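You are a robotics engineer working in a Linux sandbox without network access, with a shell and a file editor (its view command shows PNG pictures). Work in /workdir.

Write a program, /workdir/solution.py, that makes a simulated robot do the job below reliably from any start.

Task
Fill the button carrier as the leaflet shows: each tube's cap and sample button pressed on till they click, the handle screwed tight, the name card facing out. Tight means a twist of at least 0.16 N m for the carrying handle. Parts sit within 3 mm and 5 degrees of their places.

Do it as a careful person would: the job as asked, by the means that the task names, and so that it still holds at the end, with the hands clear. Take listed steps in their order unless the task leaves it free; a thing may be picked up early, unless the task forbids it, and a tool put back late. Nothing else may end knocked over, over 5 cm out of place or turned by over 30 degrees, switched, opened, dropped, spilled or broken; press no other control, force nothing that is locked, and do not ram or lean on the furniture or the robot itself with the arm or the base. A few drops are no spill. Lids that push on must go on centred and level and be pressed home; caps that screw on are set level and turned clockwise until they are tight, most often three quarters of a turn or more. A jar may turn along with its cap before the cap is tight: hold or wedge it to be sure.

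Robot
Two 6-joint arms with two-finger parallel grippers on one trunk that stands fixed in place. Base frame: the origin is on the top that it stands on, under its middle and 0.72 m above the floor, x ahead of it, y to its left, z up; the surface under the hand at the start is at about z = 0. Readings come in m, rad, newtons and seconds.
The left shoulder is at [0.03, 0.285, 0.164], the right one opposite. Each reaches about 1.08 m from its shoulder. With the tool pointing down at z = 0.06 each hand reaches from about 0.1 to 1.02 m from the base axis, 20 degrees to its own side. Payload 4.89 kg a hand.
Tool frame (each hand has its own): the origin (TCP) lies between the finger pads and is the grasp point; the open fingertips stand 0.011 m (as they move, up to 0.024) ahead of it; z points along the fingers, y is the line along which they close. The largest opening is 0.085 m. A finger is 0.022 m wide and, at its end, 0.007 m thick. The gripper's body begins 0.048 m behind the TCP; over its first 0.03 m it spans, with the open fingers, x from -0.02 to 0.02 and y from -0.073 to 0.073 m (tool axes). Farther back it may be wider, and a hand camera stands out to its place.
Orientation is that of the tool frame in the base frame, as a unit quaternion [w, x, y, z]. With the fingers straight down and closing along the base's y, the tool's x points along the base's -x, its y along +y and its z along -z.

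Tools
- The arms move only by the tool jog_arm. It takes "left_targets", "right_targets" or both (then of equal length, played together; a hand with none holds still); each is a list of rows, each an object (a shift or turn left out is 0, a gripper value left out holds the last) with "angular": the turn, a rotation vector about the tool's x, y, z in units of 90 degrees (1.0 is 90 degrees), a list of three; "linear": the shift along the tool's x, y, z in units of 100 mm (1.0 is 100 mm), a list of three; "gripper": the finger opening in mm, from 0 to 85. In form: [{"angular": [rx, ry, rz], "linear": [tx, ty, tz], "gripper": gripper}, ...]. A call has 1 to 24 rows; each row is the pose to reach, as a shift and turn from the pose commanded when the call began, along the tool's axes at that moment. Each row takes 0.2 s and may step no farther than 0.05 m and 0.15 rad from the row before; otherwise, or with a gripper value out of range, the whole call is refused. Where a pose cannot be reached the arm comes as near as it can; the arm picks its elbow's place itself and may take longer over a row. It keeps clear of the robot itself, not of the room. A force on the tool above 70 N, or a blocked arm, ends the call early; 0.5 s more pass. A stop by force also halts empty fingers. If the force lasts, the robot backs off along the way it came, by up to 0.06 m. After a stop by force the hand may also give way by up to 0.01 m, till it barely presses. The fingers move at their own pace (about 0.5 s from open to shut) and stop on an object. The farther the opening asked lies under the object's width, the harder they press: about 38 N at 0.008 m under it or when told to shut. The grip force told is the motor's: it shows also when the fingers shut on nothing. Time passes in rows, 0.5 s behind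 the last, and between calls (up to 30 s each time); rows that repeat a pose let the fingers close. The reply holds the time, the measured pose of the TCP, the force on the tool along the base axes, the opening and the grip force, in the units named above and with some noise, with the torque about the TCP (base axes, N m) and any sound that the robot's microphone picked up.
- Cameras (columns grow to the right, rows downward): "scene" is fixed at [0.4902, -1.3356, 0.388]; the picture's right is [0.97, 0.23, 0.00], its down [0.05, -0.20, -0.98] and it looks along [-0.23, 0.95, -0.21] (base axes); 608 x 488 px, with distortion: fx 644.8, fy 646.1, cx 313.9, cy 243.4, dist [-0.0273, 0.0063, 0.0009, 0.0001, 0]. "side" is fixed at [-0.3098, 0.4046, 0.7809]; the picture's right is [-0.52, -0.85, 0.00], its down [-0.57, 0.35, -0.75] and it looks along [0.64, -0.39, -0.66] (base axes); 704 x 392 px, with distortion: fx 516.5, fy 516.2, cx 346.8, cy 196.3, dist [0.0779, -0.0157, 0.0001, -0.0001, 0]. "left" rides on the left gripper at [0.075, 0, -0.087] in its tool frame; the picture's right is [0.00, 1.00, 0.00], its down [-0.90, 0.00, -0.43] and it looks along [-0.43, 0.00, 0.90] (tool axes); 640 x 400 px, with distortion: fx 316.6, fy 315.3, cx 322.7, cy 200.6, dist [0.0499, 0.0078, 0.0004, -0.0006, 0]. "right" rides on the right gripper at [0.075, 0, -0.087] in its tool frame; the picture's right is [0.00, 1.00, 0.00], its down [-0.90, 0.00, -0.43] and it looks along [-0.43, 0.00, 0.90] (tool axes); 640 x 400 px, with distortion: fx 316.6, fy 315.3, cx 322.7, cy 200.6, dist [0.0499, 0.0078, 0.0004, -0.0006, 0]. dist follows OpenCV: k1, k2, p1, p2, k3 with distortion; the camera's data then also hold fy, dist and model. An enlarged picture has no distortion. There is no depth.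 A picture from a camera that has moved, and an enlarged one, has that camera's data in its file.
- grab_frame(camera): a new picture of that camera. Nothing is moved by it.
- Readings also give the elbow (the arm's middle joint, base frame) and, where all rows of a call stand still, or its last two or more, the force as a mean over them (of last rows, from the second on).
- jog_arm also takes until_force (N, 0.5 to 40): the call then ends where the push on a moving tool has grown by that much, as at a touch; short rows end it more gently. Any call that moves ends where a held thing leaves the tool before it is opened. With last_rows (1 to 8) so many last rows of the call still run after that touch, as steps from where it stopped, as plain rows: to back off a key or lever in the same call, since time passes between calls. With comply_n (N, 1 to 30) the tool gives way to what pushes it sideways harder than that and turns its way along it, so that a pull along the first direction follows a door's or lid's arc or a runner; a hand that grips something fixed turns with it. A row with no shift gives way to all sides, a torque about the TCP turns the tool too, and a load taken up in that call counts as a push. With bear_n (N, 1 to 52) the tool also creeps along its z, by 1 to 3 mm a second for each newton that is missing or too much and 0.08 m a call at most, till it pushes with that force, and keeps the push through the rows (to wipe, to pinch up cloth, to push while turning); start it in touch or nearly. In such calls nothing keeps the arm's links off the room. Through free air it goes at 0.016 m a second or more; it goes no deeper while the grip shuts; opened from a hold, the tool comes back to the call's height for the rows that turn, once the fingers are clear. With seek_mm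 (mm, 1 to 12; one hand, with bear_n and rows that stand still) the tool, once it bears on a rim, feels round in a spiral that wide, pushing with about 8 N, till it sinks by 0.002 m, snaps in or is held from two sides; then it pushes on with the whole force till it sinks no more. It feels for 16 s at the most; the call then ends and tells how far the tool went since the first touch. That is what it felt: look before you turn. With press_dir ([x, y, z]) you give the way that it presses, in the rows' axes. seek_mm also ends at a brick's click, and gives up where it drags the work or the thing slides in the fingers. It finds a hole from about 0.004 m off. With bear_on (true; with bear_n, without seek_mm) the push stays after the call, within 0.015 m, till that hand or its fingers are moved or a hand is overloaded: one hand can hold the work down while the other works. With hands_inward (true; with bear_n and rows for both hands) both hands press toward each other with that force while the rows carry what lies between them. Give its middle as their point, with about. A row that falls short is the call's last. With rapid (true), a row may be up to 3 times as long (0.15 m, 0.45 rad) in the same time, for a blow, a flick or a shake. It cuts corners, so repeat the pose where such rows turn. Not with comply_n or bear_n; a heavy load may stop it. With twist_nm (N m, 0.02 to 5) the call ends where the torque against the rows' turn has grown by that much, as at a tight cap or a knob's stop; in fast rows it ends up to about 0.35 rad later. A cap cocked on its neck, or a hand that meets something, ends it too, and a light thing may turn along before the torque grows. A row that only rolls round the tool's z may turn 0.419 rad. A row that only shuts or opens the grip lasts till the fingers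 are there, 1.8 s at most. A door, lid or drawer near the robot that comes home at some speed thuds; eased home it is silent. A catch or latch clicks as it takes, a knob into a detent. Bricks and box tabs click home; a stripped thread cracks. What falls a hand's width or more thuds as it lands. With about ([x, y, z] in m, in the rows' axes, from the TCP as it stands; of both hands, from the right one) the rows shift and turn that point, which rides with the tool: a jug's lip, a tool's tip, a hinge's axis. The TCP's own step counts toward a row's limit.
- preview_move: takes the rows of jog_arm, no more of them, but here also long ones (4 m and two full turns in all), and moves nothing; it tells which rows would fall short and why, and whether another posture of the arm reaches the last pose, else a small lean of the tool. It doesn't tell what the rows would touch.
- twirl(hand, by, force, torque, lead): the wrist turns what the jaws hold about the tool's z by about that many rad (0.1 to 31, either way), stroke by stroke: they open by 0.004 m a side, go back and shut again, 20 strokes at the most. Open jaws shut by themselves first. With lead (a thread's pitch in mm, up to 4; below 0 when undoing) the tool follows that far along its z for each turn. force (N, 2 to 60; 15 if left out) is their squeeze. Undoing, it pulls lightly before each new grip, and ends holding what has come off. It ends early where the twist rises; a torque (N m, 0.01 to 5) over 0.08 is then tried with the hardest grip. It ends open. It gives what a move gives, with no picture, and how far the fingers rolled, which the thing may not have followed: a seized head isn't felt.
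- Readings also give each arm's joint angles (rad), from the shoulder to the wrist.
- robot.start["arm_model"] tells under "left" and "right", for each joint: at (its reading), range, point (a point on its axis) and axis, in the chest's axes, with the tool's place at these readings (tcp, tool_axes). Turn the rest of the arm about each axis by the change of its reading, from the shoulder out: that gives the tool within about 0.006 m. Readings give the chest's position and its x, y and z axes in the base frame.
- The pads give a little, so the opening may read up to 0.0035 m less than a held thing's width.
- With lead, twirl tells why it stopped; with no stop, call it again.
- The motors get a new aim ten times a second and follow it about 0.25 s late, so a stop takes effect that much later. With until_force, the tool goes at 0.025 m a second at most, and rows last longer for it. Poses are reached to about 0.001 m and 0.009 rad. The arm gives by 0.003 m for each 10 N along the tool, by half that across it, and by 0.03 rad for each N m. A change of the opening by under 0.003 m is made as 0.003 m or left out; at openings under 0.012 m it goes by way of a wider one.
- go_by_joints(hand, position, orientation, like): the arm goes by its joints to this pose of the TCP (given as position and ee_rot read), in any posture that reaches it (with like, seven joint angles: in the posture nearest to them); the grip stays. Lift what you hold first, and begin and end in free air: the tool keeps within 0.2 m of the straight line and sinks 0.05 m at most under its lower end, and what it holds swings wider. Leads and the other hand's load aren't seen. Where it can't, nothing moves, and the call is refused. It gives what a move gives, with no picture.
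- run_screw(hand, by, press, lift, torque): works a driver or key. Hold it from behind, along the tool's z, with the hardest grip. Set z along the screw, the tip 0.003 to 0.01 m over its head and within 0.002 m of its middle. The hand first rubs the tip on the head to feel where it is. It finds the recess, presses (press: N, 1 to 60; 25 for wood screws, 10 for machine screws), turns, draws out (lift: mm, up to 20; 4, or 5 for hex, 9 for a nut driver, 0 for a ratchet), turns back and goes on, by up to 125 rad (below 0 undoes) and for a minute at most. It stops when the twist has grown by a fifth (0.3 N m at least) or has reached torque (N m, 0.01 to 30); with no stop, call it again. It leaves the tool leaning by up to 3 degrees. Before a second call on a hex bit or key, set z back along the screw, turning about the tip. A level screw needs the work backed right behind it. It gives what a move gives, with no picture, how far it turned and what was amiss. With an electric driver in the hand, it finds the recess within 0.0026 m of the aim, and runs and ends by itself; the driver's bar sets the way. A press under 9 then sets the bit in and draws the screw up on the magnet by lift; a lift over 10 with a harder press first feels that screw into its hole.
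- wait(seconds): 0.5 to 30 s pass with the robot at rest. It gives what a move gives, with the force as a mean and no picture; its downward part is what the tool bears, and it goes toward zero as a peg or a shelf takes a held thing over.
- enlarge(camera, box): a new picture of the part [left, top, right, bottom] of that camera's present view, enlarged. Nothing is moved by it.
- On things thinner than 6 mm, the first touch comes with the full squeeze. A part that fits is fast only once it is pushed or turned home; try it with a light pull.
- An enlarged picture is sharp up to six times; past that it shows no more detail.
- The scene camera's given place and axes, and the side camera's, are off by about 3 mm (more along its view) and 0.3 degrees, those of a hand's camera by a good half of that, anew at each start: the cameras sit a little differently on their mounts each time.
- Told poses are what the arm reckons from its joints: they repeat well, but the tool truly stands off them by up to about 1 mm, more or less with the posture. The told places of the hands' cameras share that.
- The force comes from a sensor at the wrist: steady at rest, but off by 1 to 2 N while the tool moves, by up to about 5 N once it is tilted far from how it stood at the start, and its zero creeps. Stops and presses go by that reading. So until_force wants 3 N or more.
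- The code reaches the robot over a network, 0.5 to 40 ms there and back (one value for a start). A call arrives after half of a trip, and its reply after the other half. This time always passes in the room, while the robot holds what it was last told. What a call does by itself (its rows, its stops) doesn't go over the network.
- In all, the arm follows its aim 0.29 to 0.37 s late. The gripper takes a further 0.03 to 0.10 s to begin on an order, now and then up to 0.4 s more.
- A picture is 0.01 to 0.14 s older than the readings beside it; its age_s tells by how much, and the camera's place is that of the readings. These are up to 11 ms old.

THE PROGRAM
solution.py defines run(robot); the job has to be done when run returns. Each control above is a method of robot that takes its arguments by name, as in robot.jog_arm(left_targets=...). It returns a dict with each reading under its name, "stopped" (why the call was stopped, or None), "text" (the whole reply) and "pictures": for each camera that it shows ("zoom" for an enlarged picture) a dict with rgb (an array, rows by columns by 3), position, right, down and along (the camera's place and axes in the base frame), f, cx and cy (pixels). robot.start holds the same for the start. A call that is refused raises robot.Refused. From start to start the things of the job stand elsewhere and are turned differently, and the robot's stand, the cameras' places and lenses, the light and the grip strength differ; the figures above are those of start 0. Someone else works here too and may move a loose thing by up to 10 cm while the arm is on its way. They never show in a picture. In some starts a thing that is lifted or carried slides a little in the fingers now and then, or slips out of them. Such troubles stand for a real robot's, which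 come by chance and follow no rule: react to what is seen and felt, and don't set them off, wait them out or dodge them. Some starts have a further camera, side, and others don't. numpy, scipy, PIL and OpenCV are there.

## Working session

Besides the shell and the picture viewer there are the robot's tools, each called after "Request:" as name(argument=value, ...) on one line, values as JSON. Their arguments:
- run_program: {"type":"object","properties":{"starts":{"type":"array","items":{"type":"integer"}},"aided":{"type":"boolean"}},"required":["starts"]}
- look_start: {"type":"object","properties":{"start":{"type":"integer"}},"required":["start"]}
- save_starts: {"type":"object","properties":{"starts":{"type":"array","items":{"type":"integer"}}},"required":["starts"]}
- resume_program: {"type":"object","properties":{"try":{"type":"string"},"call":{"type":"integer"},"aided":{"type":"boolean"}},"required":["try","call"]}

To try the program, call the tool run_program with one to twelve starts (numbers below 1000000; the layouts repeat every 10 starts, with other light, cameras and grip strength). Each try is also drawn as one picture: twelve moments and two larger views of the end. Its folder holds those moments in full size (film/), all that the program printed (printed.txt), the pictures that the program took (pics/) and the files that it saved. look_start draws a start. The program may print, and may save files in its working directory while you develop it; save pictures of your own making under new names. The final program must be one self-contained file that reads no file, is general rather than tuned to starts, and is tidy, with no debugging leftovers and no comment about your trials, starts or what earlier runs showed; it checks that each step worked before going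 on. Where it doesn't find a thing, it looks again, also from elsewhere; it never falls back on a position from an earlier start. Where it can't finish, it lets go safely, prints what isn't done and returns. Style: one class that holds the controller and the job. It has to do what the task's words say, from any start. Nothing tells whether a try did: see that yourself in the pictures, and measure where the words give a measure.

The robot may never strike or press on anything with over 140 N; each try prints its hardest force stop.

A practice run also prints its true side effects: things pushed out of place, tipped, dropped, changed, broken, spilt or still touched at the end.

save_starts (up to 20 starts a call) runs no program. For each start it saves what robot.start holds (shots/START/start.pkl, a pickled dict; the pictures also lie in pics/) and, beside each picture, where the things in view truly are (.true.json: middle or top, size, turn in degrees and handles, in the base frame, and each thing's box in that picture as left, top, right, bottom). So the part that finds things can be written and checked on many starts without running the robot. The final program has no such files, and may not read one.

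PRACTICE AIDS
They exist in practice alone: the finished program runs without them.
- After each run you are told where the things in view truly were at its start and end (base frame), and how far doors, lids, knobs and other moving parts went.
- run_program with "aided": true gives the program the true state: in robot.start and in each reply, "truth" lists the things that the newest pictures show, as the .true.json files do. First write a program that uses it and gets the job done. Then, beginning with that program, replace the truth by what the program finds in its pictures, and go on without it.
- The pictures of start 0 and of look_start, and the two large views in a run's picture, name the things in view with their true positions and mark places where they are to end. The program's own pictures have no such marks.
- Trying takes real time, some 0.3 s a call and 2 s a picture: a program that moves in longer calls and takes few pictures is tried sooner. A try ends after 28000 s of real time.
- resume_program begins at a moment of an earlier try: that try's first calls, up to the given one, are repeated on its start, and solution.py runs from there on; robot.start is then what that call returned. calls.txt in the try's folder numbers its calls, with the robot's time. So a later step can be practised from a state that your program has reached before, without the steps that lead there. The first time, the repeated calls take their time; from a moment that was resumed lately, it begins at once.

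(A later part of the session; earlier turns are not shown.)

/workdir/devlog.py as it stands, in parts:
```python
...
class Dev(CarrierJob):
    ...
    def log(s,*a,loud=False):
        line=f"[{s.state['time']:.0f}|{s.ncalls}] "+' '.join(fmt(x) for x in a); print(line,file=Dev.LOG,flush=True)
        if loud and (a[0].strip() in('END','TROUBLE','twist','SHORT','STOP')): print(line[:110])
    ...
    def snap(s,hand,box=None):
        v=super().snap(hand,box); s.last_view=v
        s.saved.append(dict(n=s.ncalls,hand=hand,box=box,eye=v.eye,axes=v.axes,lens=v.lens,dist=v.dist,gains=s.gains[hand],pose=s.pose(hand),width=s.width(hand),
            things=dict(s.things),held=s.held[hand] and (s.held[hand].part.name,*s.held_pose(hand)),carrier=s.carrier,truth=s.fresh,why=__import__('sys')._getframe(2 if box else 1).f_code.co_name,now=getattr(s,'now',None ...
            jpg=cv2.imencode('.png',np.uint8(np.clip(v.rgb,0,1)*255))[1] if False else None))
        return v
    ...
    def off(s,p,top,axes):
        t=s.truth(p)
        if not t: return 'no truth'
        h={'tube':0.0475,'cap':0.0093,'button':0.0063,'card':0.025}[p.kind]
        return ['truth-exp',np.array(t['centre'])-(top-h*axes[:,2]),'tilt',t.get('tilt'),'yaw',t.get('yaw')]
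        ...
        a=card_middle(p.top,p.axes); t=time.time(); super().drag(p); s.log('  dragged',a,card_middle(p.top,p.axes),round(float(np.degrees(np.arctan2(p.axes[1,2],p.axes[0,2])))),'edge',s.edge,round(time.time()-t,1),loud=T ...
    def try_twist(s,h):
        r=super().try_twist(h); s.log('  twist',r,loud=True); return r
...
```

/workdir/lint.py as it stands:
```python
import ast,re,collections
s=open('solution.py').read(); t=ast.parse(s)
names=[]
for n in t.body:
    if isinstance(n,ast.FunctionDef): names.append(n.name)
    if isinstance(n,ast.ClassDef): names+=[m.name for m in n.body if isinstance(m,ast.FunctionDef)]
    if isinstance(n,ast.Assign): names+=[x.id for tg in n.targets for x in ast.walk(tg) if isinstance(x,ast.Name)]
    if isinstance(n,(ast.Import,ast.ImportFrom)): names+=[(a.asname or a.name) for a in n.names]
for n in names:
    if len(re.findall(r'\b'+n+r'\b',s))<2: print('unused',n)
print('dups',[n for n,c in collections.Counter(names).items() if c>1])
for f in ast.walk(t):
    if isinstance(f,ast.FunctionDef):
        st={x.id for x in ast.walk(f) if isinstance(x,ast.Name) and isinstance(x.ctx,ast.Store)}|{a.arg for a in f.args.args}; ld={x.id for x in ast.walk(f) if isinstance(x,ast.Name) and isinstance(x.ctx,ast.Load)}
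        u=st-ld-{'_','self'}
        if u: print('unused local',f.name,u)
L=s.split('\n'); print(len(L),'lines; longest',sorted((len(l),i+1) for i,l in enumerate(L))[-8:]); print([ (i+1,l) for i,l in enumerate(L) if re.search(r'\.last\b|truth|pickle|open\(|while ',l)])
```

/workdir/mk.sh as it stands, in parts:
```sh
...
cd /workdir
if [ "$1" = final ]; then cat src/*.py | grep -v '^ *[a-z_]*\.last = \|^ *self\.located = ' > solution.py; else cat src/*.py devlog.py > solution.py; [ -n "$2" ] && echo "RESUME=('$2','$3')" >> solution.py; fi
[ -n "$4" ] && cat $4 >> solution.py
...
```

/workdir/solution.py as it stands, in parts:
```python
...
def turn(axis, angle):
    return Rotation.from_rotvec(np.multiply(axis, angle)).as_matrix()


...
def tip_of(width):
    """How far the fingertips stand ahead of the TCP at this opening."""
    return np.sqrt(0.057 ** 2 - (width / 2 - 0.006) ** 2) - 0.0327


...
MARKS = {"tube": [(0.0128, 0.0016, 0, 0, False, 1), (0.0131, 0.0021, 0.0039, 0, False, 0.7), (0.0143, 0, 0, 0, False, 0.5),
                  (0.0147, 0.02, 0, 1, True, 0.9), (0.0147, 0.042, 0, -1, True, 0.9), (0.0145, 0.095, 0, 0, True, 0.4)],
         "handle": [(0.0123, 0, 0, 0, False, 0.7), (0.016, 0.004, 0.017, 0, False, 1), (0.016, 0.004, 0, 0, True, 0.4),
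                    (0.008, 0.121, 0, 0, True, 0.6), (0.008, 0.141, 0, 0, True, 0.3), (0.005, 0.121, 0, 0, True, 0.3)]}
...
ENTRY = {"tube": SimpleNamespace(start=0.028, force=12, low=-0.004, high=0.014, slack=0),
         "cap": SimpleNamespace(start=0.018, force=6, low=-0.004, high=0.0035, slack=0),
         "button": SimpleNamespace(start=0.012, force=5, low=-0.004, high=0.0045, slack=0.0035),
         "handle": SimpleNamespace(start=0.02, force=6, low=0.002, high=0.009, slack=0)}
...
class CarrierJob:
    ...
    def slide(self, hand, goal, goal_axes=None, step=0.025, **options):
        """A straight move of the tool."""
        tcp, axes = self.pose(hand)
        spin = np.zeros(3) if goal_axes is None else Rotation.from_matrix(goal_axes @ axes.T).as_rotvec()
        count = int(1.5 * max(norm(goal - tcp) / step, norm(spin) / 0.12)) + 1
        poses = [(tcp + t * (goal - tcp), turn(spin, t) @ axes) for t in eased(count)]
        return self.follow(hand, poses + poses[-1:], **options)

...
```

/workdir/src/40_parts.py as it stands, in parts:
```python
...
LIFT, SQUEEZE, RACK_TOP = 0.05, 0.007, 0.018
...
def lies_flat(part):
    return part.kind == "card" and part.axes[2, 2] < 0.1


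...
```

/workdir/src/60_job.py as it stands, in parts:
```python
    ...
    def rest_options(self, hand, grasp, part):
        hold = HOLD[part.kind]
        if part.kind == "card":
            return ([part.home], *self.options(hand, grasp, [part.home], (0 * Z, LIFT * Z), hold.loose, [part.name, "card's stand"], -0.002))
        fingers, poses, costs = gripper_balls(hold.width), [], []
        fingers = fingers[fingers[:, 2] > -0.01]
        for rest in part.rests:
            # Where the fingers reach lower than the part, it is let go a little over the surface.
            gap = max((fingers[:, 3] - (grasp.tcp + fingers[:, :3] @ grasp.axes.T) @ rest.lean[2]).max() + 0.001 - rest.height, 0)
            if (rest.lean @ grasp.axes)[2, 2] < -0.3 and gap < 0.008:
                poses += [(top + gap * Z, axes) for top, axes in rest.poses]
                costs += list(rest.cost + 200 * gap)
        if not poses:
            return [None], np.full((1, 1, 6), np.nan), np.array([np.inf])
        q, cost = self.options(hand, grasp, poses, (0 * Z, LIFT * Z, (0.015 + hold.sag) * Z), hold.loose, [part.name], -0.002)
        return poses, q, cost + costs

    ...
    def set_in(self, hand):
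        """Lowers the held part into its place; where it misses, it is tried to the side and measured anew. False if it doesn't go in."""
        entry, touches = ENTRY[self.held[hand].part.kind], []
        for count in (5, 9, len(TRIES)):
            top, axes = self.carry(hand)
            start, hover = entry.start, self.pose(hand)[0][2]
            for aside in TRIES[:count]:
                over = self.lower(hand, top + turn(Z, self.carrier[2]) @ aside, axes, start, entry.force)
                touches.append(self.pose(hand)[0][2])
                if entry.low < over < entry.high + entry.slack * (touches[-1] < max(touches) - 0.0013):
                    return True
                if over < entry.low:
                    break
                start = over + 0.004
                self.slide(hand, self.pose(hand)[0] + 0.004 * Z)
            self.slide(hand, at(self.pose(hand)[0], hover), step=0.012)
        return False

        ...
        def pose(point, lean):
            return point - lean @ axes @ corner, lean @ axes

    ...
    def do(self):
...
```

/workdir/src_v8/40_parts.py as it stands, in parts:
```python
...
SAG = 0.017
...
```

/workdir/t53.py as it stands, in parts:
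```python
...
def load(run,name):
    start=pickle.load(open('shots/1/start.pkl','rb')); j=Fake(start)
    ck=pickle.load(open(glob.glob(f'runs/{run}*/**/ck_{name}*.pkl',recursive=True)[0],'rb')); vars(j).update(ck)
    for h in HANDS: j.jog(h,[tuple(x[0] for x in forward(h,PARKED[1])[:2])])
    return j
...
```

```bash
cd /workdir; cp -r src src_v9_flat; for f in runs/0{3,4}*/log.txt; do if grep -q "FIT handle" $f && grep -q "FIT card" $f; then echo "$(dirname $f | cut -d/ -f2): $(sed -n '/FIT card/,$p' $f | grep 'hold \|TROUBLE\|END' | sed 's/^\[[0-9|]*\] *//; s/hold .*truth-exp/H/; s/hold .*no truth/H?/; s/ yaw.*//' | tr '\n' ';' | cut -c1-200)"; fi; done; diff <(cat src_v8/*.py) <(cat src/*.py) | head -150
```

```text
030_start30: TROUBLE no hand has room for the card;TROUBLE no hand has room for the card;TROUBLE no hand has room for the card;TROUBLE no hand has room for the card;TROUBLE no hand has room for the card;TROUBLE no
030_start31: H (1.0 -0.1 0.4) tilt 0;END [purple button];
032_start50: H (-0.3 -0.6 -0.3) tilt 0;END [];
032_start51: H (0.4 0.2 0.4) tilt 0;END [];
032_start52: H (0.2 0.3 -0.4) tilt 0;END [];
032_start53: H (0.2 0.5 0.2) tilt 0;TROUBLE the card can't be made out;END [];
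032_start54: TROUBLE the card can't be made out;TROUBLE the card can't be made out;TROUBLE the card can't be made out;TROUBLE the card can't be made out;TROUBLE the card can't be made out;END [card];
032_start55: H (0.5 0.4 -0.4) tilt 0;TROUBLE the card can't be made out;H (-0.2 -1.1 4.4) tilt 7;END [];
032_start56: TROUBLE the card is not in the fingers;END [card];
032_start57: H (-0.2 1.0 -0.6) tilt 0;END [blue cap blue button];
032_start58: H (0.1 1.4 0.6) tilt 0;END [];
032_start59: H (-0.1 -1.1 0.5) tilt 0;END [];
042_start60: H (0.3 1.5 -6.0) tilt 0;TROUBLE the card doesn't stand right in its holder;H (0.9 -4.0 -5.4) tilt 2;TROUBLE the card doesn't go in;END [handle card];
042_start61: H (-0.3 0.3 -0.1) tilt 0;END [];
042_start62: H (-0.1 0.9 0.2) tilt 0;END [orange cap orange button];
042_start63: H (0.6 -0.2 0.4) tilt 0;END [];
042_start64: H (-0.2 -0.2 0.2) tilt 0;END [];
042_start65: H (0.2 -0.7 -0.2) tilt 0;END [];
042_start66: H (-0.3 0.2 -0.2) tilt 0;END [];
042_start69: H (-0.1 -1.1 -0.3) tilt 0;END [];
044_start70: H (0.5 -0.3 -0.3) tilt 0;END [];
044_start71: H (-0.0 -0.1 0.5) tilt 0;END [];
044_start72: H (0.5 0.6 -0.5) tilt 0;END [];
044_start73: H (-0.4 1.5 -0.3) tilt 0;END [];
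044_start74: H (-0.1 -0.0 -0.2) tilt 0;END [];
044_start75: H (0.0 2.1 0.4) tilt 0;END [];
044_start76: H (0.2 0.1 0.1) tilt 0;END [];
044_start77: H (-0.2 0.5 -1.3) tilt 3;END [yellow button];
044_start78: H (0.1 0.9 -0.3) tilt 0;END [];
044_start79: H (0.4 0.5 0.4) tilt 0;END [];
046_start82: H (0.6 -0.2 0.6) tilt 0;END [];
046_start83: H (0.2 -0.4 0.2) tilt 0;END [];
046_start85: H (-0.1 0.4 0.1) tilt 0;END [];
570c570
<     best = (score - 0.02 * (slides[:, 0] / 0.001) ** 2).argmax()
---
>     best = (score - 0.02 * (slides[:, 0] / 0.001) ** 2 - np.minimum(40 * np.abs(slides[:, 2]), 0.1)).argmax()
689,693c689,693
< def find_wall(view):
<     """How far the table is seen to go to the left, where a wall stands."""
<     points = grid_on(np.array([0.35, 0.6, 0]), (0.12, 0.3), 0.004)
<     table = is_table(sample(view, points)).mean(0) > 0.5
<     return points[0, np.cumsum(2 * table - 1).argmax(), 1]
---
> def table_end(view, near, way, half):
>     """How far the table is seen to go in a direction; half gives the sizes of the stretch that is looked at."""
>     points = grid_on(near, half, 0.002, np.c_[way, np.cross(Z, way)])
>     table = is_table(sample(view, points)).mean(1) > 0.5
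>     return points[np.cumsum(2 * table - 1).argmax(), 0] @ way
734,735c734,746
< def printed_side(view, top, axes):
<     """On which side along its x the card has writing, told from the face that the view shows."""
---
> def find_sheet(view, top, axes, half, spread):
>     """The card's top and axes where it has shifted by up to half and turned by up to spread degrees in its own plane; or None."""
>     layer = 0.0, lambda rgb: 1.0 * is_paper(rgb) - is_table(rgb), lambda x, y: patch(x, y, CARD_HALF[1:], 0.008)
>     middle = card_middle(top, axes)
>     for half, step, angles in ((half, 0.003, np.arange(-spread, spread + 1, 4)), (0.005, 0.0006, np.arange(-4, 4.1, 0.5))):
>         score, middle, angle = best_match(view, [layer], middle, half, 0.062, step, np.radians(angles), np.roll(axes, -1, 1))
>         axes = axes @ turn(X, angle)
>     find_sheet.last = score
>     return card_pose(middle, axes) if score > 1.15 else None
> 
> 
> def ink(view, top, axes):
>     """The share that is printed on of the upper half of the card's face that the view shows."""
739,740c750,769
<     printed_side.last = np.mean(shade < 0.8 * paper)
<     return side if np.mean(shade < 0.8 * paper) > 0.04 else -side
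---
>     ink.last = np.mean(shade < 0.8 * paper)
>     return np.mean(shade < 0.8 * paper)
> 
> 
> def printed_side(view, top, axes):
>     """On which side along its x the card has writing, told from the face that the view shows."""
>     return np.sign((view.eye - top) @ axes[:, 0]) * (1 if ink(view, top, axes) > 0.04 else -1)
> 
> 
> def card_pose(middle, axes):
>     return middle + CARD_HALF[2] * axes[:, 2], axes
> 
> 
> def card_middle(top, axes):
>     return top - CARD_HALF[2] * axes[:, 2]
> 
> 
> def flat_axes(yaw, side):
>     """The axes of a card that lies with this side along its x upward, its top toward yaw."""
>     return turn(Z, yaw) @ turn(Y, np.pi / 2) @ turn(Z, np.pi * (side > 0))
868c897,898
< # fingertips reach past that point, the height of its top in the carrier, and that height while its place is looked at.
---
> # fingertips reach past that point, the height of its top in the carrier, that height while its place is looked at, and
> # the room that is kept under it on its way, as it may slide or swing down in the fingers.
870,874c900,904
<     "tube": SimpleNamespace(width=0.029, open=0.045, loose=0.045, depth=0.016, inset=0.016, seated=0.103, hover=0.15),
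<     "cap": SimpleNamespace(width=0.037, open=0.053, loose=0.053, depth=0.0085, inset=0.0075, seated=0.11, hover=0.175),
<     "button": SimpleNamespace(width=0.023, open=0.039, loose=0.039, depth=0.003, inset=0.0065, seated=0.1172, hover=0.18),
<     "handle": SimpleNamespace(width=0.032, open=0.048, loose=0.048, depth=0.011, inset=0.013, seated=0.17, hover=0.215),
<     "card": SimpleNamespace(width=0.002, open=0.013, loose=0.006, depth=0.007, inset=0.006, seated=0.059, hover=0.1)}
---
>     "tube": SimpleNamespace(width=0.029, open=0.045, loose=0.045, depth=0.016, inset=0.016, seated=0.103, hover=0.15, sag=0.017),
>     "cap": SimpleNamespace(width=0.037, open=0.053, loose=0.053, depth=0.0085, inset=0.0075, seated=0.11, hover=0.175, sag=0),
>     "button": SimpleNamespace(width=0.023, open=0.039, loose=0.039, depth=0.003, inset=0.0065, seated=0.1172, hover=0.18, sag=0),
>     "handle": SimpleNamespace(width=0.032, open=0.048, loose=0.048, depth=0.011, inset=0.013, seated=0.17, hover=0.215, sag=0.017),
>     "card": SimpleNamespace(width=0.002, open=0.013, loose=0.006, depth=0.007, inset=0.006, seated=0.059, hover=0.112, sag=0.03)}
883,884d912
< # The room that is kept under a long part on its way, as it may slide down in the fingers.
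< SAG = 0.017
921a950,953
> def lies_flat(part):
>     return part.kind == "card" and part.axes[2, 2] < 0.1
> 
> 
971,974c1003,1007
< ENTRY = {"tube": SimpleNamespace(start=0.028, force=12, low=-0.004, high=0.014),
<          "cap": SimpleNamespace(start=0.018, force=6, low=-0.004, high=0.0035),
<          "button": SimpleNamespace(start=0.012, force=5, low=-0.004, high=0.005),
<          "handle": SimpleNamespace(start=0.02, force=6, low=0.002, high=0.009)}
---
> # It may stand higher by the slack if it has sunk clearly deeper than at another spot.
> ENTRY = {"tube": SimpleNamespace(start=0.028, force=12, low=-0.004, high=0.014, slack=0),
>          "cap": SimpleNamespace(start=0.018, force=6, low=-0.004, high=0.0035, slack=0),
>          "button": SimpleNamespace(start=0.012, force=5, low=-0.004, high=0.0045, slack=0.0035),
>          "handle": SimpleNamespace(start=0.02, force=6, low=0.002, high=0.009, slack=0)}
1003a1037
>         self.edge = np.inf
1073c1107
<                     4 * (front[..., 2] - front_radii - self.floor),
---
>                     4 * (np.maximum(front[..., 2] - self.floor, front[..., 0] - self.edge) - front_radii),
1129c1163
<         rises = tcp + np.arange(0.006, LIFT + SAG, 0.002)[:, None] * up
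---
>         rises = tcp + np.arange(0.006, 0.07, 0.002)[:, None] * up
1338,1339c1372,1373
<     def views_of(self, target, distance=0.38):
<         """Pictures of a place from one side after another."""
---
>     def hands_over(self, target, distance=0.38):
>         """Points a hand's camera at a place from one side after another, and gives that hand each time."""
1342c1376,1379
<                 yield self.snap(hand)
---
>                 yield hand
> 
>     def views_of(self, target, distance=0.38):
>         return map(self.snap, self.hands_over(target, distance))
1359c1396
<         """Finds the card and its printed side, in its holder if it may have got there, else in its stand."""
---
>         """Finds the card and its printed side: in its holder or on the table if it may have got there, else in its stand."""
1361c1398,1399
<             if self.view_card(part, self.seat(part), turn(Z, self.carrier[2]), [-1]) or self.view_card(part, *part.home, (1, -1)):
---
>             slots = [(self.seat(part), turn(Z, self.carrier[2]), [-1]), (*part.home, (1, -1))]
>             if any(self.view_card(part, *slot) for slot in slots if not lies_flat(part)) or self.view_flat_card(part):
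1383a1422,1439
>     def view_flat_card(self, part):
>         """Finds the card where it lies on the table, and notes it; False if it doesn't show there."""
>         near = at(card_middle(part.top, part.axes), CARD_HALF[0])
>         for hand in self.hands_over(near):
>             pose = find_sheet(self.snap(hand), *card_pose(near, flat_axes(0, part.face)), 0.2, 90)
>             if pose is None:
>                 continue
>             view = self.snap_at(hand, card_middle(*pose), 0.07)
>             pose = find_sheet(view, *pose, 0.01, 8) or pose
>             pose = max(pose, card_pose(card_middle(*pose), pose[1] @ turn(X, np.pi)), key=lambda pose: ink(view, *pose))
>             if printed_side(view, *pose) != part.face:
>                 # Its back doesn't show where its top is, but a card that topples keeps the way that its ends point.
>                 over = turn(Y if pose[1][:, 1] @ part.axes[:, 1] > 0 else Z, np.pi)
>                 pose = card_pose(card_middle(*pose), pose[1] @ over)
>             self.note(part, *pose)
>             return True
>         return False
> 
1503c1559
<         self.wall = max(self.wall, *map(find_wall, views))
---
>         self.wall = max(self.wall, *(table_end(view, np.array([0.35, 0.6, 0]), Y, (0.3, 0.12)) for view in views))
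1576c1632
<         q, cost = self.options(hand, grasp, poses, (0 * Z, LIFT * Z, (0.015 + SAG * (part.kind in MARKS)) * Z), hold.loose, [part.name], -0.002)
```

```bash
cd /workdir; rm -rf src; cp -r src_v8 src; cp src_v9_flat/40_parts.py src/; python3 - <<'E'
import re
def sub(f,a,b):
    s=open(f).read(); assert s.count(a)==1,(f,a,s.count(a)); open(f,'w').write(s.replace(a,b))
sub('src/40_parts.py','''def lies_flat(part):
    return part.kind == "card" and part.axes[2, 2] < 0.1


''','')
sub('src/30_find.py',"best = (score - 0.02 * (slides[:, 0] / 0.001) ** 2).argmax()","best = (score - 0.02 * (slides[:, 0] / 0.001) ** 2 - np.minimum(40 * np.abs(slides[:, 2]), 0.1)).argmax()")
sub('src/50_motion.py',"np.arange(0.006, LIFT + SAG, 0.002)","np.arange(0.006, 0.07, 0.002)")
E
grep -n "SAG" src/*.py; diff src/60_job.py src_v9_flat/60_job.py | grep -v "^>" | head -80; grep -n -A16 "def set_in" src/60_job.py
```

```text
src/60_job.py:298:        q, cost = self.options(hand, grasp, poses, (0 * Z, LIFT * Z, (0.015 + SAG * (part.kind in MARKS)) * Z), hold.loose, [part.name], -0.002)
src/60_job.py:431:        self.take_hold(hand, part, part.top - axes[:, 1] * ((part.top - tcp) @ axes[:, 1]), part_axes, SAG * (part.kind in MARKS))
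src/60_job.py:436:            self.slide(hand, tcp + (LIFT + SAG) * plan.up, step=0.012)
60,61c60,61
<     def views_of(self, target, distance=0.38):
<         """Pictures of a place from one side after another."""
---
64c64,67
<                 yield self.snap(hand)
---
81c84
<         """Finds the card and its printed side, in its holder if it may have got there, else in its stand."""
---
83c86,87
<             if self.view_card(part, self.seat(part), turn(Z, self.carrier[2]), [-1]) or self.view_card(part, *part.home, (1, -1)):
---
105a110,127
225c247
<         self.wall = max(self.wall, *map(find_wall, views))
---
298c320
<         q, cost = self.options(hand, grasp, poses, (0 * Z, LIFT * Z, (0.015 + SAG * (part.kind in MARKS)) * Z), hold.loose, [part.name], -0.002)
---
301,303c323,325
<     def best_plan(self, part, ways, targets):
<         """Chooses the hand and the grasp that have the most room at both ends of the way; None if none has room."""
<         starts = [(part.top, part.axes @ axes) for axes in (YAWS[:1] if part.kind == "card" else YAWS)]
---
308c330
<             ups = np.array([axes @ grasp.up if axes[2, 2] > 0.99 else Z for _, axes in starts])
---
318,319c340,341
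<                     best = SimpleNamespace(cost=cost[i, k], hand=hand, grasp=grasp, spin=YAWS[i], up=ups[i], direct=targets == self.place_options,
<                                            postures=np.vstack([place[-1, k], pick[:, i]]))
---
365a388,438
367a441,442
396c471
<                 if part.kind == "card" or not part.fallen:
---
398c473
<                 self.nudge(part)
---
420c495,496
<         hand, hold, part_axes = plan.hand, HOLD[part.kind], part.axes @ plan.spin
---
431c507
<         self.take_hold(hand, part, part.top - axes[:, 1] * ((part.top - tcp) @ axes[:, 1]), part_axes, SAG * (part.kind in MARKS))
---
434c510
<         way = self.low_way(hand, plan.postures[0], plan.up)
---
436c512
<             self.slide(hand, tcp + (LIFT + SAG) * plan.up, step=0.012)
---
538c614
<         entry = ENTRY[self.held[hand].part.kind]
---
544c620,621
<                 if entry.low < over < entry.high:
---
536:    def set_in(self, hand):
537-        """Lowers the held part into its place; where it misses, it is tried to the side and measured anew. False if it doesn't go in."""
538-        entry = ENTRY[self.held[hand].part.kind]
539-        for count in (5, 9, len(TRIES)):
540-            top, axes = self.carry(hand)
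541-            start, hover = entry.start, self.pose(hand)[0][2]
542-            for aside in TRIES[:count]:
543-                over = self.lower(hand, top + turn(Z, self.carrier[2]) @ aside, axes, start, entry.force)
544-                if entry.low < over < entry.high:
545-                    return True
546-                if over < entry.low:
547-                    break
548-                start = over + 0.004
549-                self.slide(hand, self.pose(hand)[0] + 0.004 * Z)
550-            self.slide(hand, at(self.pose(hand)[0], hover), step=0.012)
551-        return False
552-
```

```bash
cd /workdir; python3 - <<'E'
def sub(f,a,b):
    s=open(f).read(); assert s.count(a)==1,(f,a,s.count(a)); open(f,'w').write(s.replace(a,b))
J='src/60_job.py'
sub(J,"(0.015 + SAG * (part.kind in MARKS)) * Z","(0.015 + hold.sag) * Z")
sub(J,"part_axes, SAG * (part.kind in MARKS))","part_axes, hold.sag)")
sub(J,"(LIFT + SAG) * plan.up","(LIFT + hold.sag) * plan.up")
sub(J,"        entry = ENTRY[self.held[hand].part.kind]\n","        entry, touches = ENTRY[self.held[hand].part.kind], []\n")
sub(J,"                if entry.low < over < entry.high:\n","                touches.append(self.pose(hand)[0][2])\n                if entry.low < over < entry.high + entry.slack * (touches[-1] < max(touches) - 0.0013):\n")
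s=open('devlog.py').read()
a=s.index("    def view_flat_card"); b=s.index("    def try_twist")
s=s[:a]+s[b:]
s=s.replace("ink.last","printed_side.last")
open('devlog.py','w').write(s)
E
cat > x_slid.py <<'E'

# ---- practice: the card is gripped as if it had swung and slid, while the job believes in the plain grasp
CASES={0:(8,0),1:(15,0),2:(25,0),3:(0,7),4:(12,4),5:(20,3),6:(0,0),7:(0,0),8:(10,0),9:(30,0)}
class Slid(Dev):
    once=True
    def steps(s): return [s.parts['card',None]]
    def approach(s,p):
        plan=super().approach(p); s.plain=None
        if s.once:
            s.once=False; deg,mm=CASE(s); g=s.plain=plan.grasp
            pivot=g.tcp+g.axes[:,2]*(tip_of(0.002)-0.006); R=turn(X,np.radians(deg)*-np.sign(g.tcp[1]))
            plan.grasp=SimpleNamespace(tcp=pivot+R@(g.tcp-pivot)+1e-3*mm*Z,axes=R@g.axes,up=g.up)
            s.log('TROUBLE','case',deg,mm,loud=True)
        return plan
    def take_hold(s,hand,part,top,axes,sag=0.0):
        if sag and s.plain:
            tcp,tool=s.pose(hand); s.slide(hand,tcp+0.05*Z,step=0.012)
            s.slide(hand,tcp+0.05*Z,axes@s.plain.axes)
            top=s.pose(hand)[0]-axes@s.plain.tcp; s.plain=None
            super().take_hold(hand,part,top,axes); s.snap(hand); s.log('  gripped',s.off(part,top,axes))
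            s.low_way=lambda *a:[s.pose(hand)]
        super().take_hold(hand,part,top,axes,sag)
    def release(s,h):
        vars(s).pop('low_way',None); super().release(h)
def CASE(s):
    key=tuple(np.round(s.robot.start['left_position'],4)); return CASES[LAYOUT.get(min(LAYOUT,key=lambda k:norm(np.subtract(k,s.parts['card',None].home[0][:2]))))]
LAYOUT=pickle.load(open('/workdir/cardat.pkl','rb'))
def run_(robot):
    j=Slid(robot)
    try: j.do(); j.log('END',j.parts['card',None].done,loud=True)
    except Exception: import traceback; traceback.print_exc(file=__import__('sys').stdout)
E
python3 - <<'E'
import json,glob,pickle
L={}
for n in range(10):
    for f in glob.glob(f'/workdir/shots/{n}/pics/*.true.json'):
        d=json.load(open(f)); d=d if isinstance(d,list) else d.get('things',d)
        for t in d:
            if t['name']=='name card': L[tuple(t['centre'][:2])]=n
print(L); pickle.dump(L,open('/workdir/cardat.pkl','wb'))
E
./mk.sh final && python3 lint.py; cp solution.py final_2.py; ./mk.sh dev "" "" x_slid.py
```

```text
{(0.099, 0.274): 0, (0.04, 0.277): 1, (0.044, 0.242): 2, (0.168, 0.355): 3, (-0.026, 0.281): 4, (0.097, 0.234): 5, (0.049, 0.228): 6, (0.222, 0.389): 7, (-0.052, 0.285): 8, (-0.011, 0.275): 9}
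unused __init__
dups []
unused local rate_poses {'score'}
2019 lines; longest [(143, 657), (143, 1611), (144, 534), (146, 1586), (148, 627), (151, 798), (152, 1621), (156, 1470)]
[(213, '    while way[-1] != first:'), (539, '    while score.max() > 0.55 and len(found) < 12:'), (859, '# fingertips reach past that point, the height of its top in the carrier, that height while its place is looked at, and'), (1106, '            while path[0] != 0:'), (1920, '        while len(twists) < 12 and (len(twists) < 2 or min(twists[-2:]) < 1.3 * TIGHT):')]
```

Request:
run_program(starts=[40,41,42,43,44,45], aided=true)

```text
start 40: the program ran to its end; ended at 184 s after 84 calls; force stops 0; side effects: none; picture: runs/048_start40/film.png
truly, at the start (base frame, m): pink button tube middle [0.281, 0.287, 0.053], turned -105.0 degrees; yellow button tube middle [0.33, 0.203, 0.053], turned -105.0 degrees; teal button tube middle [0.263, 0.221, 0.053], turned -105.0 degrees; blue button tube middle [0.366, 0.334, 0.053], turned -105.0 degrees; purple button tube middle [0.299, 0.353, 0.053], turned -105.0 degrees; orange button tube middle [0.348, 0.269, 0.053], turned -105.0 degrees; name card middle [0.099, 0.274, 0.033], turned -98.0 degrees; pink cap middle [0.224, -0.29, 0.01], turned 165.0 degrees; pink sample button middle [0.302, -0.297, 0.018], turned -177.0 degrees; yellow cap middle [0.168, -0.373, 0.01], turned -160.0 degrees; yellow sample button middle [0.307, -0.396, 0.018], turned -177.0 degrees; teal cap middle [0.232, -0.169, 0.01], turned -173.0 degrees; teal sample button middle [0.299, -0.247, 0.018], turned -177.0 degrees; blue cap middle [0.092, -0.276, 0.01], turned 170.0 degrees; blue sample button middle [0.31, -0.446, 0.018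], turned -177.0 degrees; purple cap middle [0.238, -0.352, 0.01], turned -180.0 degrees
truly, at the end (base frame, m): pink button tube middle [0.281, 0.287, 0.053], turned -105.0 degrees; yellow button tube middle [0.33, 0.203, 0.053], turned -105.0 degrees; teal button tube middle [0.263, 0.221, 0.053], turned -105.0 degrees; blue button tube middle [0.366, 0.334, 0.053], turned -105.0 degrees; purple button tube middle [0.299, 0.353, 0.053], turned -105.0 degrees; orange button tube middle [0.348, 0.269, 0.053], turned -105.0 degrees; name card middle [0.127, -0.026, 0.034], turned -90.0 degrees; pink cap middle [0.224, -0.29, 0.01], turned 165.0 degrees; pink sample button middle [0.302, -0.297, 0.018], turned -177.0 degrees; yellow cap middle [0.168, -0.373, 0.01], turned -160.0 degrees; yellow sample button middle [0.307, -0.396, 0.018], turned -177.0 degrees; teal cap middle [0.232, -0.169, 0.01], turned -173.0 degrees; teal sample button middle [0.299, -0.247, 0.018], turned -177.0 degrees; blue cap middle [0.092, -0.276, 0.01], turned 170.0 degrees; blue sample button middle [0.31, -0.446, 0.018], turned -177.0 degrees; purple cap middle [0.238, -0.352, 0.01], turned -180.0 degrees
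[57|23] TROUBLE case 8 0
Trying again: the card doesn't go in
Not done: pink tube, purple tube, blue tube, teal tube, yellow tube, orange tube, pink cap, purple cap, blue cap, teal cap, yellow cap, orange cap, pink button, purple button, blue button, teal button, yellow button, orange button, handle
[184|84] END True

start 41: the program ran to its end; ended at 243 s after 107 calls; force stops 0; side effects: none; picture: runs/048_start41/film.png
truly, at the start (base frame, m): pink button tube middle [0.266, 0.218, 0.053], turned -81.0 degrees; yellow button tube middle [0.346, 0.162, 0.053], turned -81.0 degrees; teal button tube middle [0.277, 0.15, 0.053], turned -81.0 degrees; blue button tube middle [0.324, 0.296, 0.053], turned -81.0 degrees; purple button tube middle [0.255, 0.285, 0.053], turned -81.0 degrees; orange button tube middle [0.335, 0.229, 0.053], turned -81.0 degrees; name card middle [0.04, 0.277, 0.033], turned -75.0 degrees; pink cap middle [0.216, -0.307, 0.01], turned 176.0 degrees; pink sample button middle [0.3, -0.306, 0.018], turned 176.0 degrees; yellow cap middle [0.075, -0.297, 0.01], turned -160.0 degrees; yellow sample button middle [0.293, -0.406, 0.018], turned 176.0 degrees; teal cap middle [0.219, -0.229, 0.01], turned -179.0 degrees; teal sample button middle [0.303, -0.256, 0.018], turned 176.0 degrees; blue cap middle [0.08, -0.195, 0.01], turned 154.0 degrees; blue sample button middle [0.29, -0.456, 0.018], turned 176.0 degrees; purple cap middle [0.21, -0.413, 0.01], turned 153.0 degrees
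truly, at the end (base frame, m): pink button tube middle [0.266, 0.218, 0.053], turned -81.0 degrees; yellow button tube middle [0.346, 0.162, 0.053], turned -81.0 degrees; teal button tube middle [0.277, 0.15, 0.053], turned -81.0 degrees; blue button tube middle [0.324, 0.296, 0.053], turned -81.0 degrees; purple button tube middle [0.255, 0.285, 0.053], turned -81.0 degrees; orange button tube middle [0.335, 0.229, 0.053], turned -81.0 degrees; name card middle [0.127, -0.026, 0.034], turned -90.0 degrees; pink cap middle [0.216, -0.307, 0.01], turned 176.0 degrees; pink sample button middle [0.3, -0.306, 0.018], turned 176.0 degrees; yellow cap middle [0.075, -0.297, 0.01], turned -160.0 degrees; yellow sample button middle [0.293, -0.406, 0.018], turned 176.0 degrees; teal cap middle [0.219, -0.229, 0.01], turned -179.0 degrees; teal sample button middle [0.303, -0.256, 0.018], turned 176.0 degrees; blue cap middle [0.08, -0.195, 0.01], turned 154.0 degrees; blue sample button middle [0.29, -0.456, 0.018], turned 176.0 degrees; purple cap middle [0.21, -0.413, 0.01], turned 153.0 degrees
[78|30] TROUBLE case 15 0
Trying again: the card doesn't go in
Not done: pink tube, purple tube, blue tube, teal tube, yellow tube, orange tube, pink cap, purple cap, blue cap, teal cap, yellow cap, orange cap, pink button, purple button, blue button, teal button, yellow button, orange button, handle
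[243|107] END True

start 42: the program ran to its end; ended at 130 s after 52 calls; force stops 0; side effects: none; picture: runs/048_start42/film.png
truly, at the start (base frame, m): pink button tube middle [0.331, 0.257, 0.053], turned -64.0 degrees; yellow button tube middle [0.424, 0.227, 0.053], turned -64.0 degrees; teal button tube middle [0.361, 0.196, 0.053], turned -64.0 degrees; blue button tube middle [0.363, 0.349, 0.053], turned -64.0 degrees; purple button tube middle [0.301, 0.318, 0.053], turned -64.0 degrees; orange button tube middle [0.393, 0.288, 0.053], turned -64.0 degrees; name card middle [0.044, 0.242, 0.033], turned -97.0 degrees; pink cap middle [0.221, -0.299, 0.01], turned -175.0 degrees; pink sample button middle [0.33, -0.227, 0.018], turned -176.0 degrees; yellow cap middle [0.07, -0.309, 0.01], turned 158.0 degrees; yellow sample button middle [0.337, -0.326, 0.018], turned -176.0 degrees; teal cap middle [0.094, -0.201, 0.01], turned -143.0 degrees; teal sample button middle [0.326, -0.177, 0.018], turned -176.0 degrees; blue cap middle [0.241, -0.239, 0.01], turned -167.0 degrees; blue sample button middle [0.34, -0.376, 0.018], turned -176.0 degrees; purple cap middle [0.139, -0.303, 0.01], turned 176.0 degrees
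truly, at the end (base frame, m): pink button tube middle [0.331, 0.257, 0.053], turned -64.0 degrees; yellow button tube middle [0.424, 0.227, 0.053], turned -64.0 degrees; teal button tube middle [0.361, 0.196, 0.053], turned -64.0 degrees; blue button tube middle [0.363, 0.349, 0.053], turned -64.0 degrees; purple button tube middle [0.301, 0.318, 0.053], turned -64.0 degrees; orange button tube middle [0.393, 0.288, 0.053], turned -64.0 degrees; name card middle [0.127, -0.024, 0.034], turned -90.0 degrees; pink cap middle [0.221, -0.299, 0.01], turned -175.0 degrees; pink sample button middle [0.33, -0.227, 0.018], turned -176.0 degrees; yellow cap middle [0.07, -0.309, 0.01], turned 158.0 degrees; yellow sample button middle [0.337, -0.326, 0.018], turned -176.0 degrees; teal cap middle [0.094, -0.201, 0.01], turned -143.0 degrees; teal sample button middle [0.326, -0.177, 0.018], turned -176.0 degrees; blue cap middle [0.241, -0.239, 0.01], turned -167.0 degrees; blue sample button middle [0.34, -0.376, 0.018], turned -176.0 degrees; purple cap middle [0.139, -0.303, 0.01], turned 176.0 degrees
[67|26] TROUBLE case 25 0
[68|27]     SHORT right (0.3 1.2 1.2) (1.39 0.34 1.90 2.49 1.56 -0.06) (1.90 -0.05 0.55 0.50 1.57 -0.00)
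[70|28]     SHORT right (0.3 1.2 46.1) (1.39 0.34 1.90 2.49 1.56 -0.06) (1.90 -0.05 0.55 0.50 1.57 -0.00)
Trying again: something is in the way of the fingers at the card
Not done: pink tube, purple tube, blue tube, teal tube, yellow tube, orange tube, pink cap, purple cap, blue cap, teal cap, yellow cap, orange cap, pink button, purple button, blue button, teal button, yellow button, orange button, handle
[130|52] END True

start 43: the program ran to its end; ended at 198 s after 79 calls; force stops 0; side effects: none; picture: runs/048_start43/film.png
truly, at the start (base frame, m): pink button tube middle [0.294, 0.259, 0.053], turned -108.0 degrees; yellow button tube middle [0.339, 0.172, 0.053], turned -108.0 degrees; teal button tube middle [0.273, 0.194, 0.053], turned -108.0 degrees; blue button tube middle [0.381, 0.302, 0.053], turned -108.0 degrees; purple button tube middle [0.315, 0.323, 0.053], turned -108.0 degrees; orange button tube middle [0.36, 0.237, 0.053], turned -108.0 degrees; name card middle [0.168, 0.355, 0.033], turned -97.0 degrees; pink cap middle [0.228, -0.3, 0.01], turned 153.0 degrees; pink sample button middle [0.314, -0.329, 0.018], turned -177.0 degrees; yellow cap middle [0.164, -0.369, 0.01], turned 153.0 degrees; yellow sample button middle [0.32, -0.428, 0.018], turned -177.0 degrees; teal cap middle [0.218, -0.175, 0.01], turned -177.0 degrees; teal sample button middle [0.311, -0.279, 0.018], turned -177.0 degrees; blue cap middle [0.05, -0.219, 0.01], turned -177.0 degrees; blue sample button middle [0.322, -0.478, 0.018], turned -177.0 degrees; purple cap middle [0.225, -0.391, 0.01], turned -177.0 degrees
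truly, at the end (base frame, m): pink button tube middle [0.294, 0.259, 0.053], turned -108.0 degrees; yellow button tube middle [0.339, 0.172, 0.053], turned -108.0 degrees; teal button tube middle [0.273, 0.194, 0.053], turned -108.0 degrees; blue button tube middle [0.381, 0.302, 0.053], turned -108.0 degrees; purple button tube middle [0.315, 0.323, 0.053], turned -108.0 degrees; orange button tube middle [0.36, 0.237, 0.053], turned -108.0 degrees; name card middle [0.126, -0.025, 0.034], turned -90.0 degrees; pink cap middle [0.228, -0.3, 0.01], turned 153.0 degrees; pink sample button middle [0.314, -0.329, 0.018], turned -177.0 degrees; yellow cap middle [0.164, -0.369, 0.01], turned 153.0 degrees; yellow sample button middle [0.32, -0.428, 0.018], turned -177.0 degrees; teal cap middle [0.218, -0.175, 0.01], turned -177.0 degrees; teal sample button middle [0.311, -0.279, 0.018], turned -177.0 degrees; blue cap middle [0.05, -0.219, 0.01], turned -177.0 degrees; blue sample button middle [0.322, -0.478, 0.018], turned -177.0 degrees; purple cap middle [0.225, -0.391, 0.01], turned -177.0 degrees
[66|24] TROUBLE case 0 7
[74|28]     STOP jog_arm stopped in row 7 (right hand): the held thing left the tool; the commanded pose is no
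Trying again: the card is not in the fingers
Not done: pink tube, purple tube, blue tube, teal tube, yellow tube, orange tube, pink cap, purple cap, blue cap, teal cap, yellow cap, orange cap, pink button, purple button, blue button, teal button, yellow button, orange button, handle
[198|79] END True

start 44: the program ran to its end; ended at 164 s after 65 calls; force stops 0; side effects: none; picture: runs/048_start44/film.png
truly, at the start (base frame, m): pink button tube middle [0.31, 0.264, 0.053], turned -101.0 degrees; yellow button tube middle [0.366, 0.184, 0.053], turned -101.0 degrees; teal button tube middle [0.297, 0.197, 0.053], turned -101.0 degrees; blue button tube middle [0.392, 0.317, 0.053], turned -101.0 degrees; purple button tube middle [0.323, 0.331, 0.053], turned -101.0 degrees; orange button tube middle [0.379, 0.25, 0.053], turned -101.0 degrees; name card middle [-0.025, 0.281, 0.033], turned -93.0 degrees; pink cap middle [0.167, -0.208, 0.01], turned -175.0 degrees; pink sample button middle [0.263, -0.166, 0.018], turned 175.0 degrees; yellow cap middle [0.055, -0.281, 0.01], turned 166.0 degrees; yellow sample button middle [0.255, -0.266, 0.018], turned 175.0 degrees; teal cap middle [0.162, -0.099, 0.01], turned 170.0 degrees; teal sample button middle [0.267, -0.116, 0.018], turned 175.0 degrees; blue cap middle [0.067, -0.205, 0.01], turned -179.0 degrees; blue sample button middle [0.251, -0.316, 0.018], turned 175.0 degrees; purple cap middle [0.141, -0.301, 0.01], turned -158.0 degrees
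truly, at the end (base frame, m): pink button tube middle [0.31, 0.264, 0.053], turned -101.0 degrees; yellow button tube middle [0.366, 0.184, 0.053], turned -101.0 degrees; teal button tube middle [0.297, 0.197, 0.053], turned -101.0 degrees; blue button tube middle [0.392, 0.317, 0.053], turned -101.0 degrees; purple button tube middle [0.323, 0.331, 0.053], turned -101.0 degrees; orange button tube middle [0.379, 0.25, 0.053], turned -101.0 degrees; name card middle [-0.025, 0.281, 0.033], turned -93.0 degrees; pink cap middle [0.167, -0.208, 0.01], turned -175.0 degrees; pink sample button middle [0.263, -0.166, 0.018], turned 175.0 degrees; yellow cap middle [0.055, -0.281, 0.01], turned 166.0 degrees; yellow sample button middle [0.255, -0.266, 0.018], turned 175.0 degrees; teal cap middle [0.162, -0.099, 0.01], turned 170.0 degrees; teal sample button middle [0.267, -0.116, 0.018], turned 175.0 degrees; blue cap middle [0.067, -0.205, 0.01], turned -179.0 degrees; blue sample button middle [0.251, -0.316, 0.018], turned 175.0 degrees; purple cap middle [0.141, -0.301, 0.01], turned -158.0 degrees
[90|33] TROUBLE case 12 4
[91|34]     SHORT right (1.0 -1.4 0.1) (1.50 0.66 1.27 1.95 1.56 -0.03) (2.20 -0.05 0.55 0.50 1.57 -0.00)
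[92|35]     SHORT right (1.1 -0.7 45.1) (1.50 0.66 1.27 1.96 1.56 -0.03) (2.20 -0.05 0.55 0.50 1.57 -0.00)
Trying again: something is in the way of the fingers at the card
Trying again: no hand has room for the card
Trying again: no hand has room for the card
Trying again: no hand has room for the card
Trying again: no hand has room for the card
Left out: the card can't be fitted
Not done: pink tube, purple tube, blue tube, teal tube, yellow tube, orange tube, pink cap, purple cap, blue cap, teal cap, yellow cap, orange cap, pink button, purple button, blue button, teal button, yellow button, orange button, handle, card
[164|65] END False

start 45: the program ran to its end; ended at 121 s after 49 calls; force stops 0; side effects: none; picture: runs/048_start45/film.png
truly, at the start (base frame, m): pink button tube middle [0.276, 0.249, 0.053], turned -58.0 degrees; yellow button tube middle [0.371, 0.229, 0.053], turned -58.0 degrees; teal button tube middle [0.312, 0.192, 0.053], turned -58.0 degrees; blue button tube middle [0.299, 0.344, 0.053], turned -58.0 degrees; purple button tube middle [0.24, 0.307, 0.053], turned -58.0 degrees; orange button tube middle [0.335, 0.286, 0.053], turned -58.0 degrees; name card middle [0.096, 0.234, 0.033], turned -128.0 degrees; pink cap middle [0.213, -0.302, 0.01], turned 178.0 degrees; pink sample button middle [0.309, -0.35, 0.018], turned 175.0 degrees; yellow cap middle [0.024, -0.301, 0.01], turned -175.0 degrees; yellow sample button middle [0.301, -0.45, 0.018], turned 175.0 degrees; teal cap middle [0.332, -0.115, 0.01], turned 162.0 degrees; teal sample button middle [0.313, -0.3, 0.018], turned 175.0 degrees; blue cap middle [0.079, -0.315, 0.01], turned 175.0 degrees; blue sample button middle [0.296,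 -0.5, 0.018], turned 175.0 degrees; purple cap middle [0.15, -0.322, 0.01], turned -179.0 degrees
truly, at the end (base frame, m): pink button tube middle [0.276, 0.249, 0.053], turned -58.0 degrees; yellow button tube middle [0.371, 0.229, 0.053], turned -58.0 degrees; teal button tube middle [0.312, 0.192, 0.053], turned -58.0 degrees; blue button tube middle [0.299, 0.344, 0.053], turned -58.0 degrees; purple button tube middle [0.24, 0.307, 0.053], turned -58.0 degrees; orange button tube middle [0.335, 0.286, 0.053], turned -58.0 degrees; name card middle [0.127, -0.025, 0.034], turned -90.0 degrees; pink cap middle [0.213, -0.302, 0.01], turned 178.0 degrees; pink sample button middle [0.309, -0.35, 0.018], turned 175.0 degrees; yellow cap middle [0.024, -0.301, 0.01], turned -175.0 degrees; yellow sample button middle [0.301, -0.45, 0.018], turned 175.0 degrees; teal cap middle [0.332, -0.115, 0.01], turned 162.0 degrees; teal sample button middle [0.313, -0.3, 0.018], turned 175.0 degrees; blue cap middle [0.079, -0.315, 0.01], turned 175.0 degrees; blue sample button middle [0.296, -0.5, 0.018], turned 175.0 degrees; purple cap middle [0.15, -0.322, 0.01], turned -179.0 degrees
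[58|23] TROUBLE case 20 3
Trying again: something is in the way of the fingers at the card
Not done: pink tube, purple tube, blue tube, teal tube, yellow tube, orange tube, pink cap, purple cap, blue cap, teal cap, yellow cap, orange cap, pink button, purple button, blue button, teal button, yellow button, orange button, handle
[121|49] END True
```

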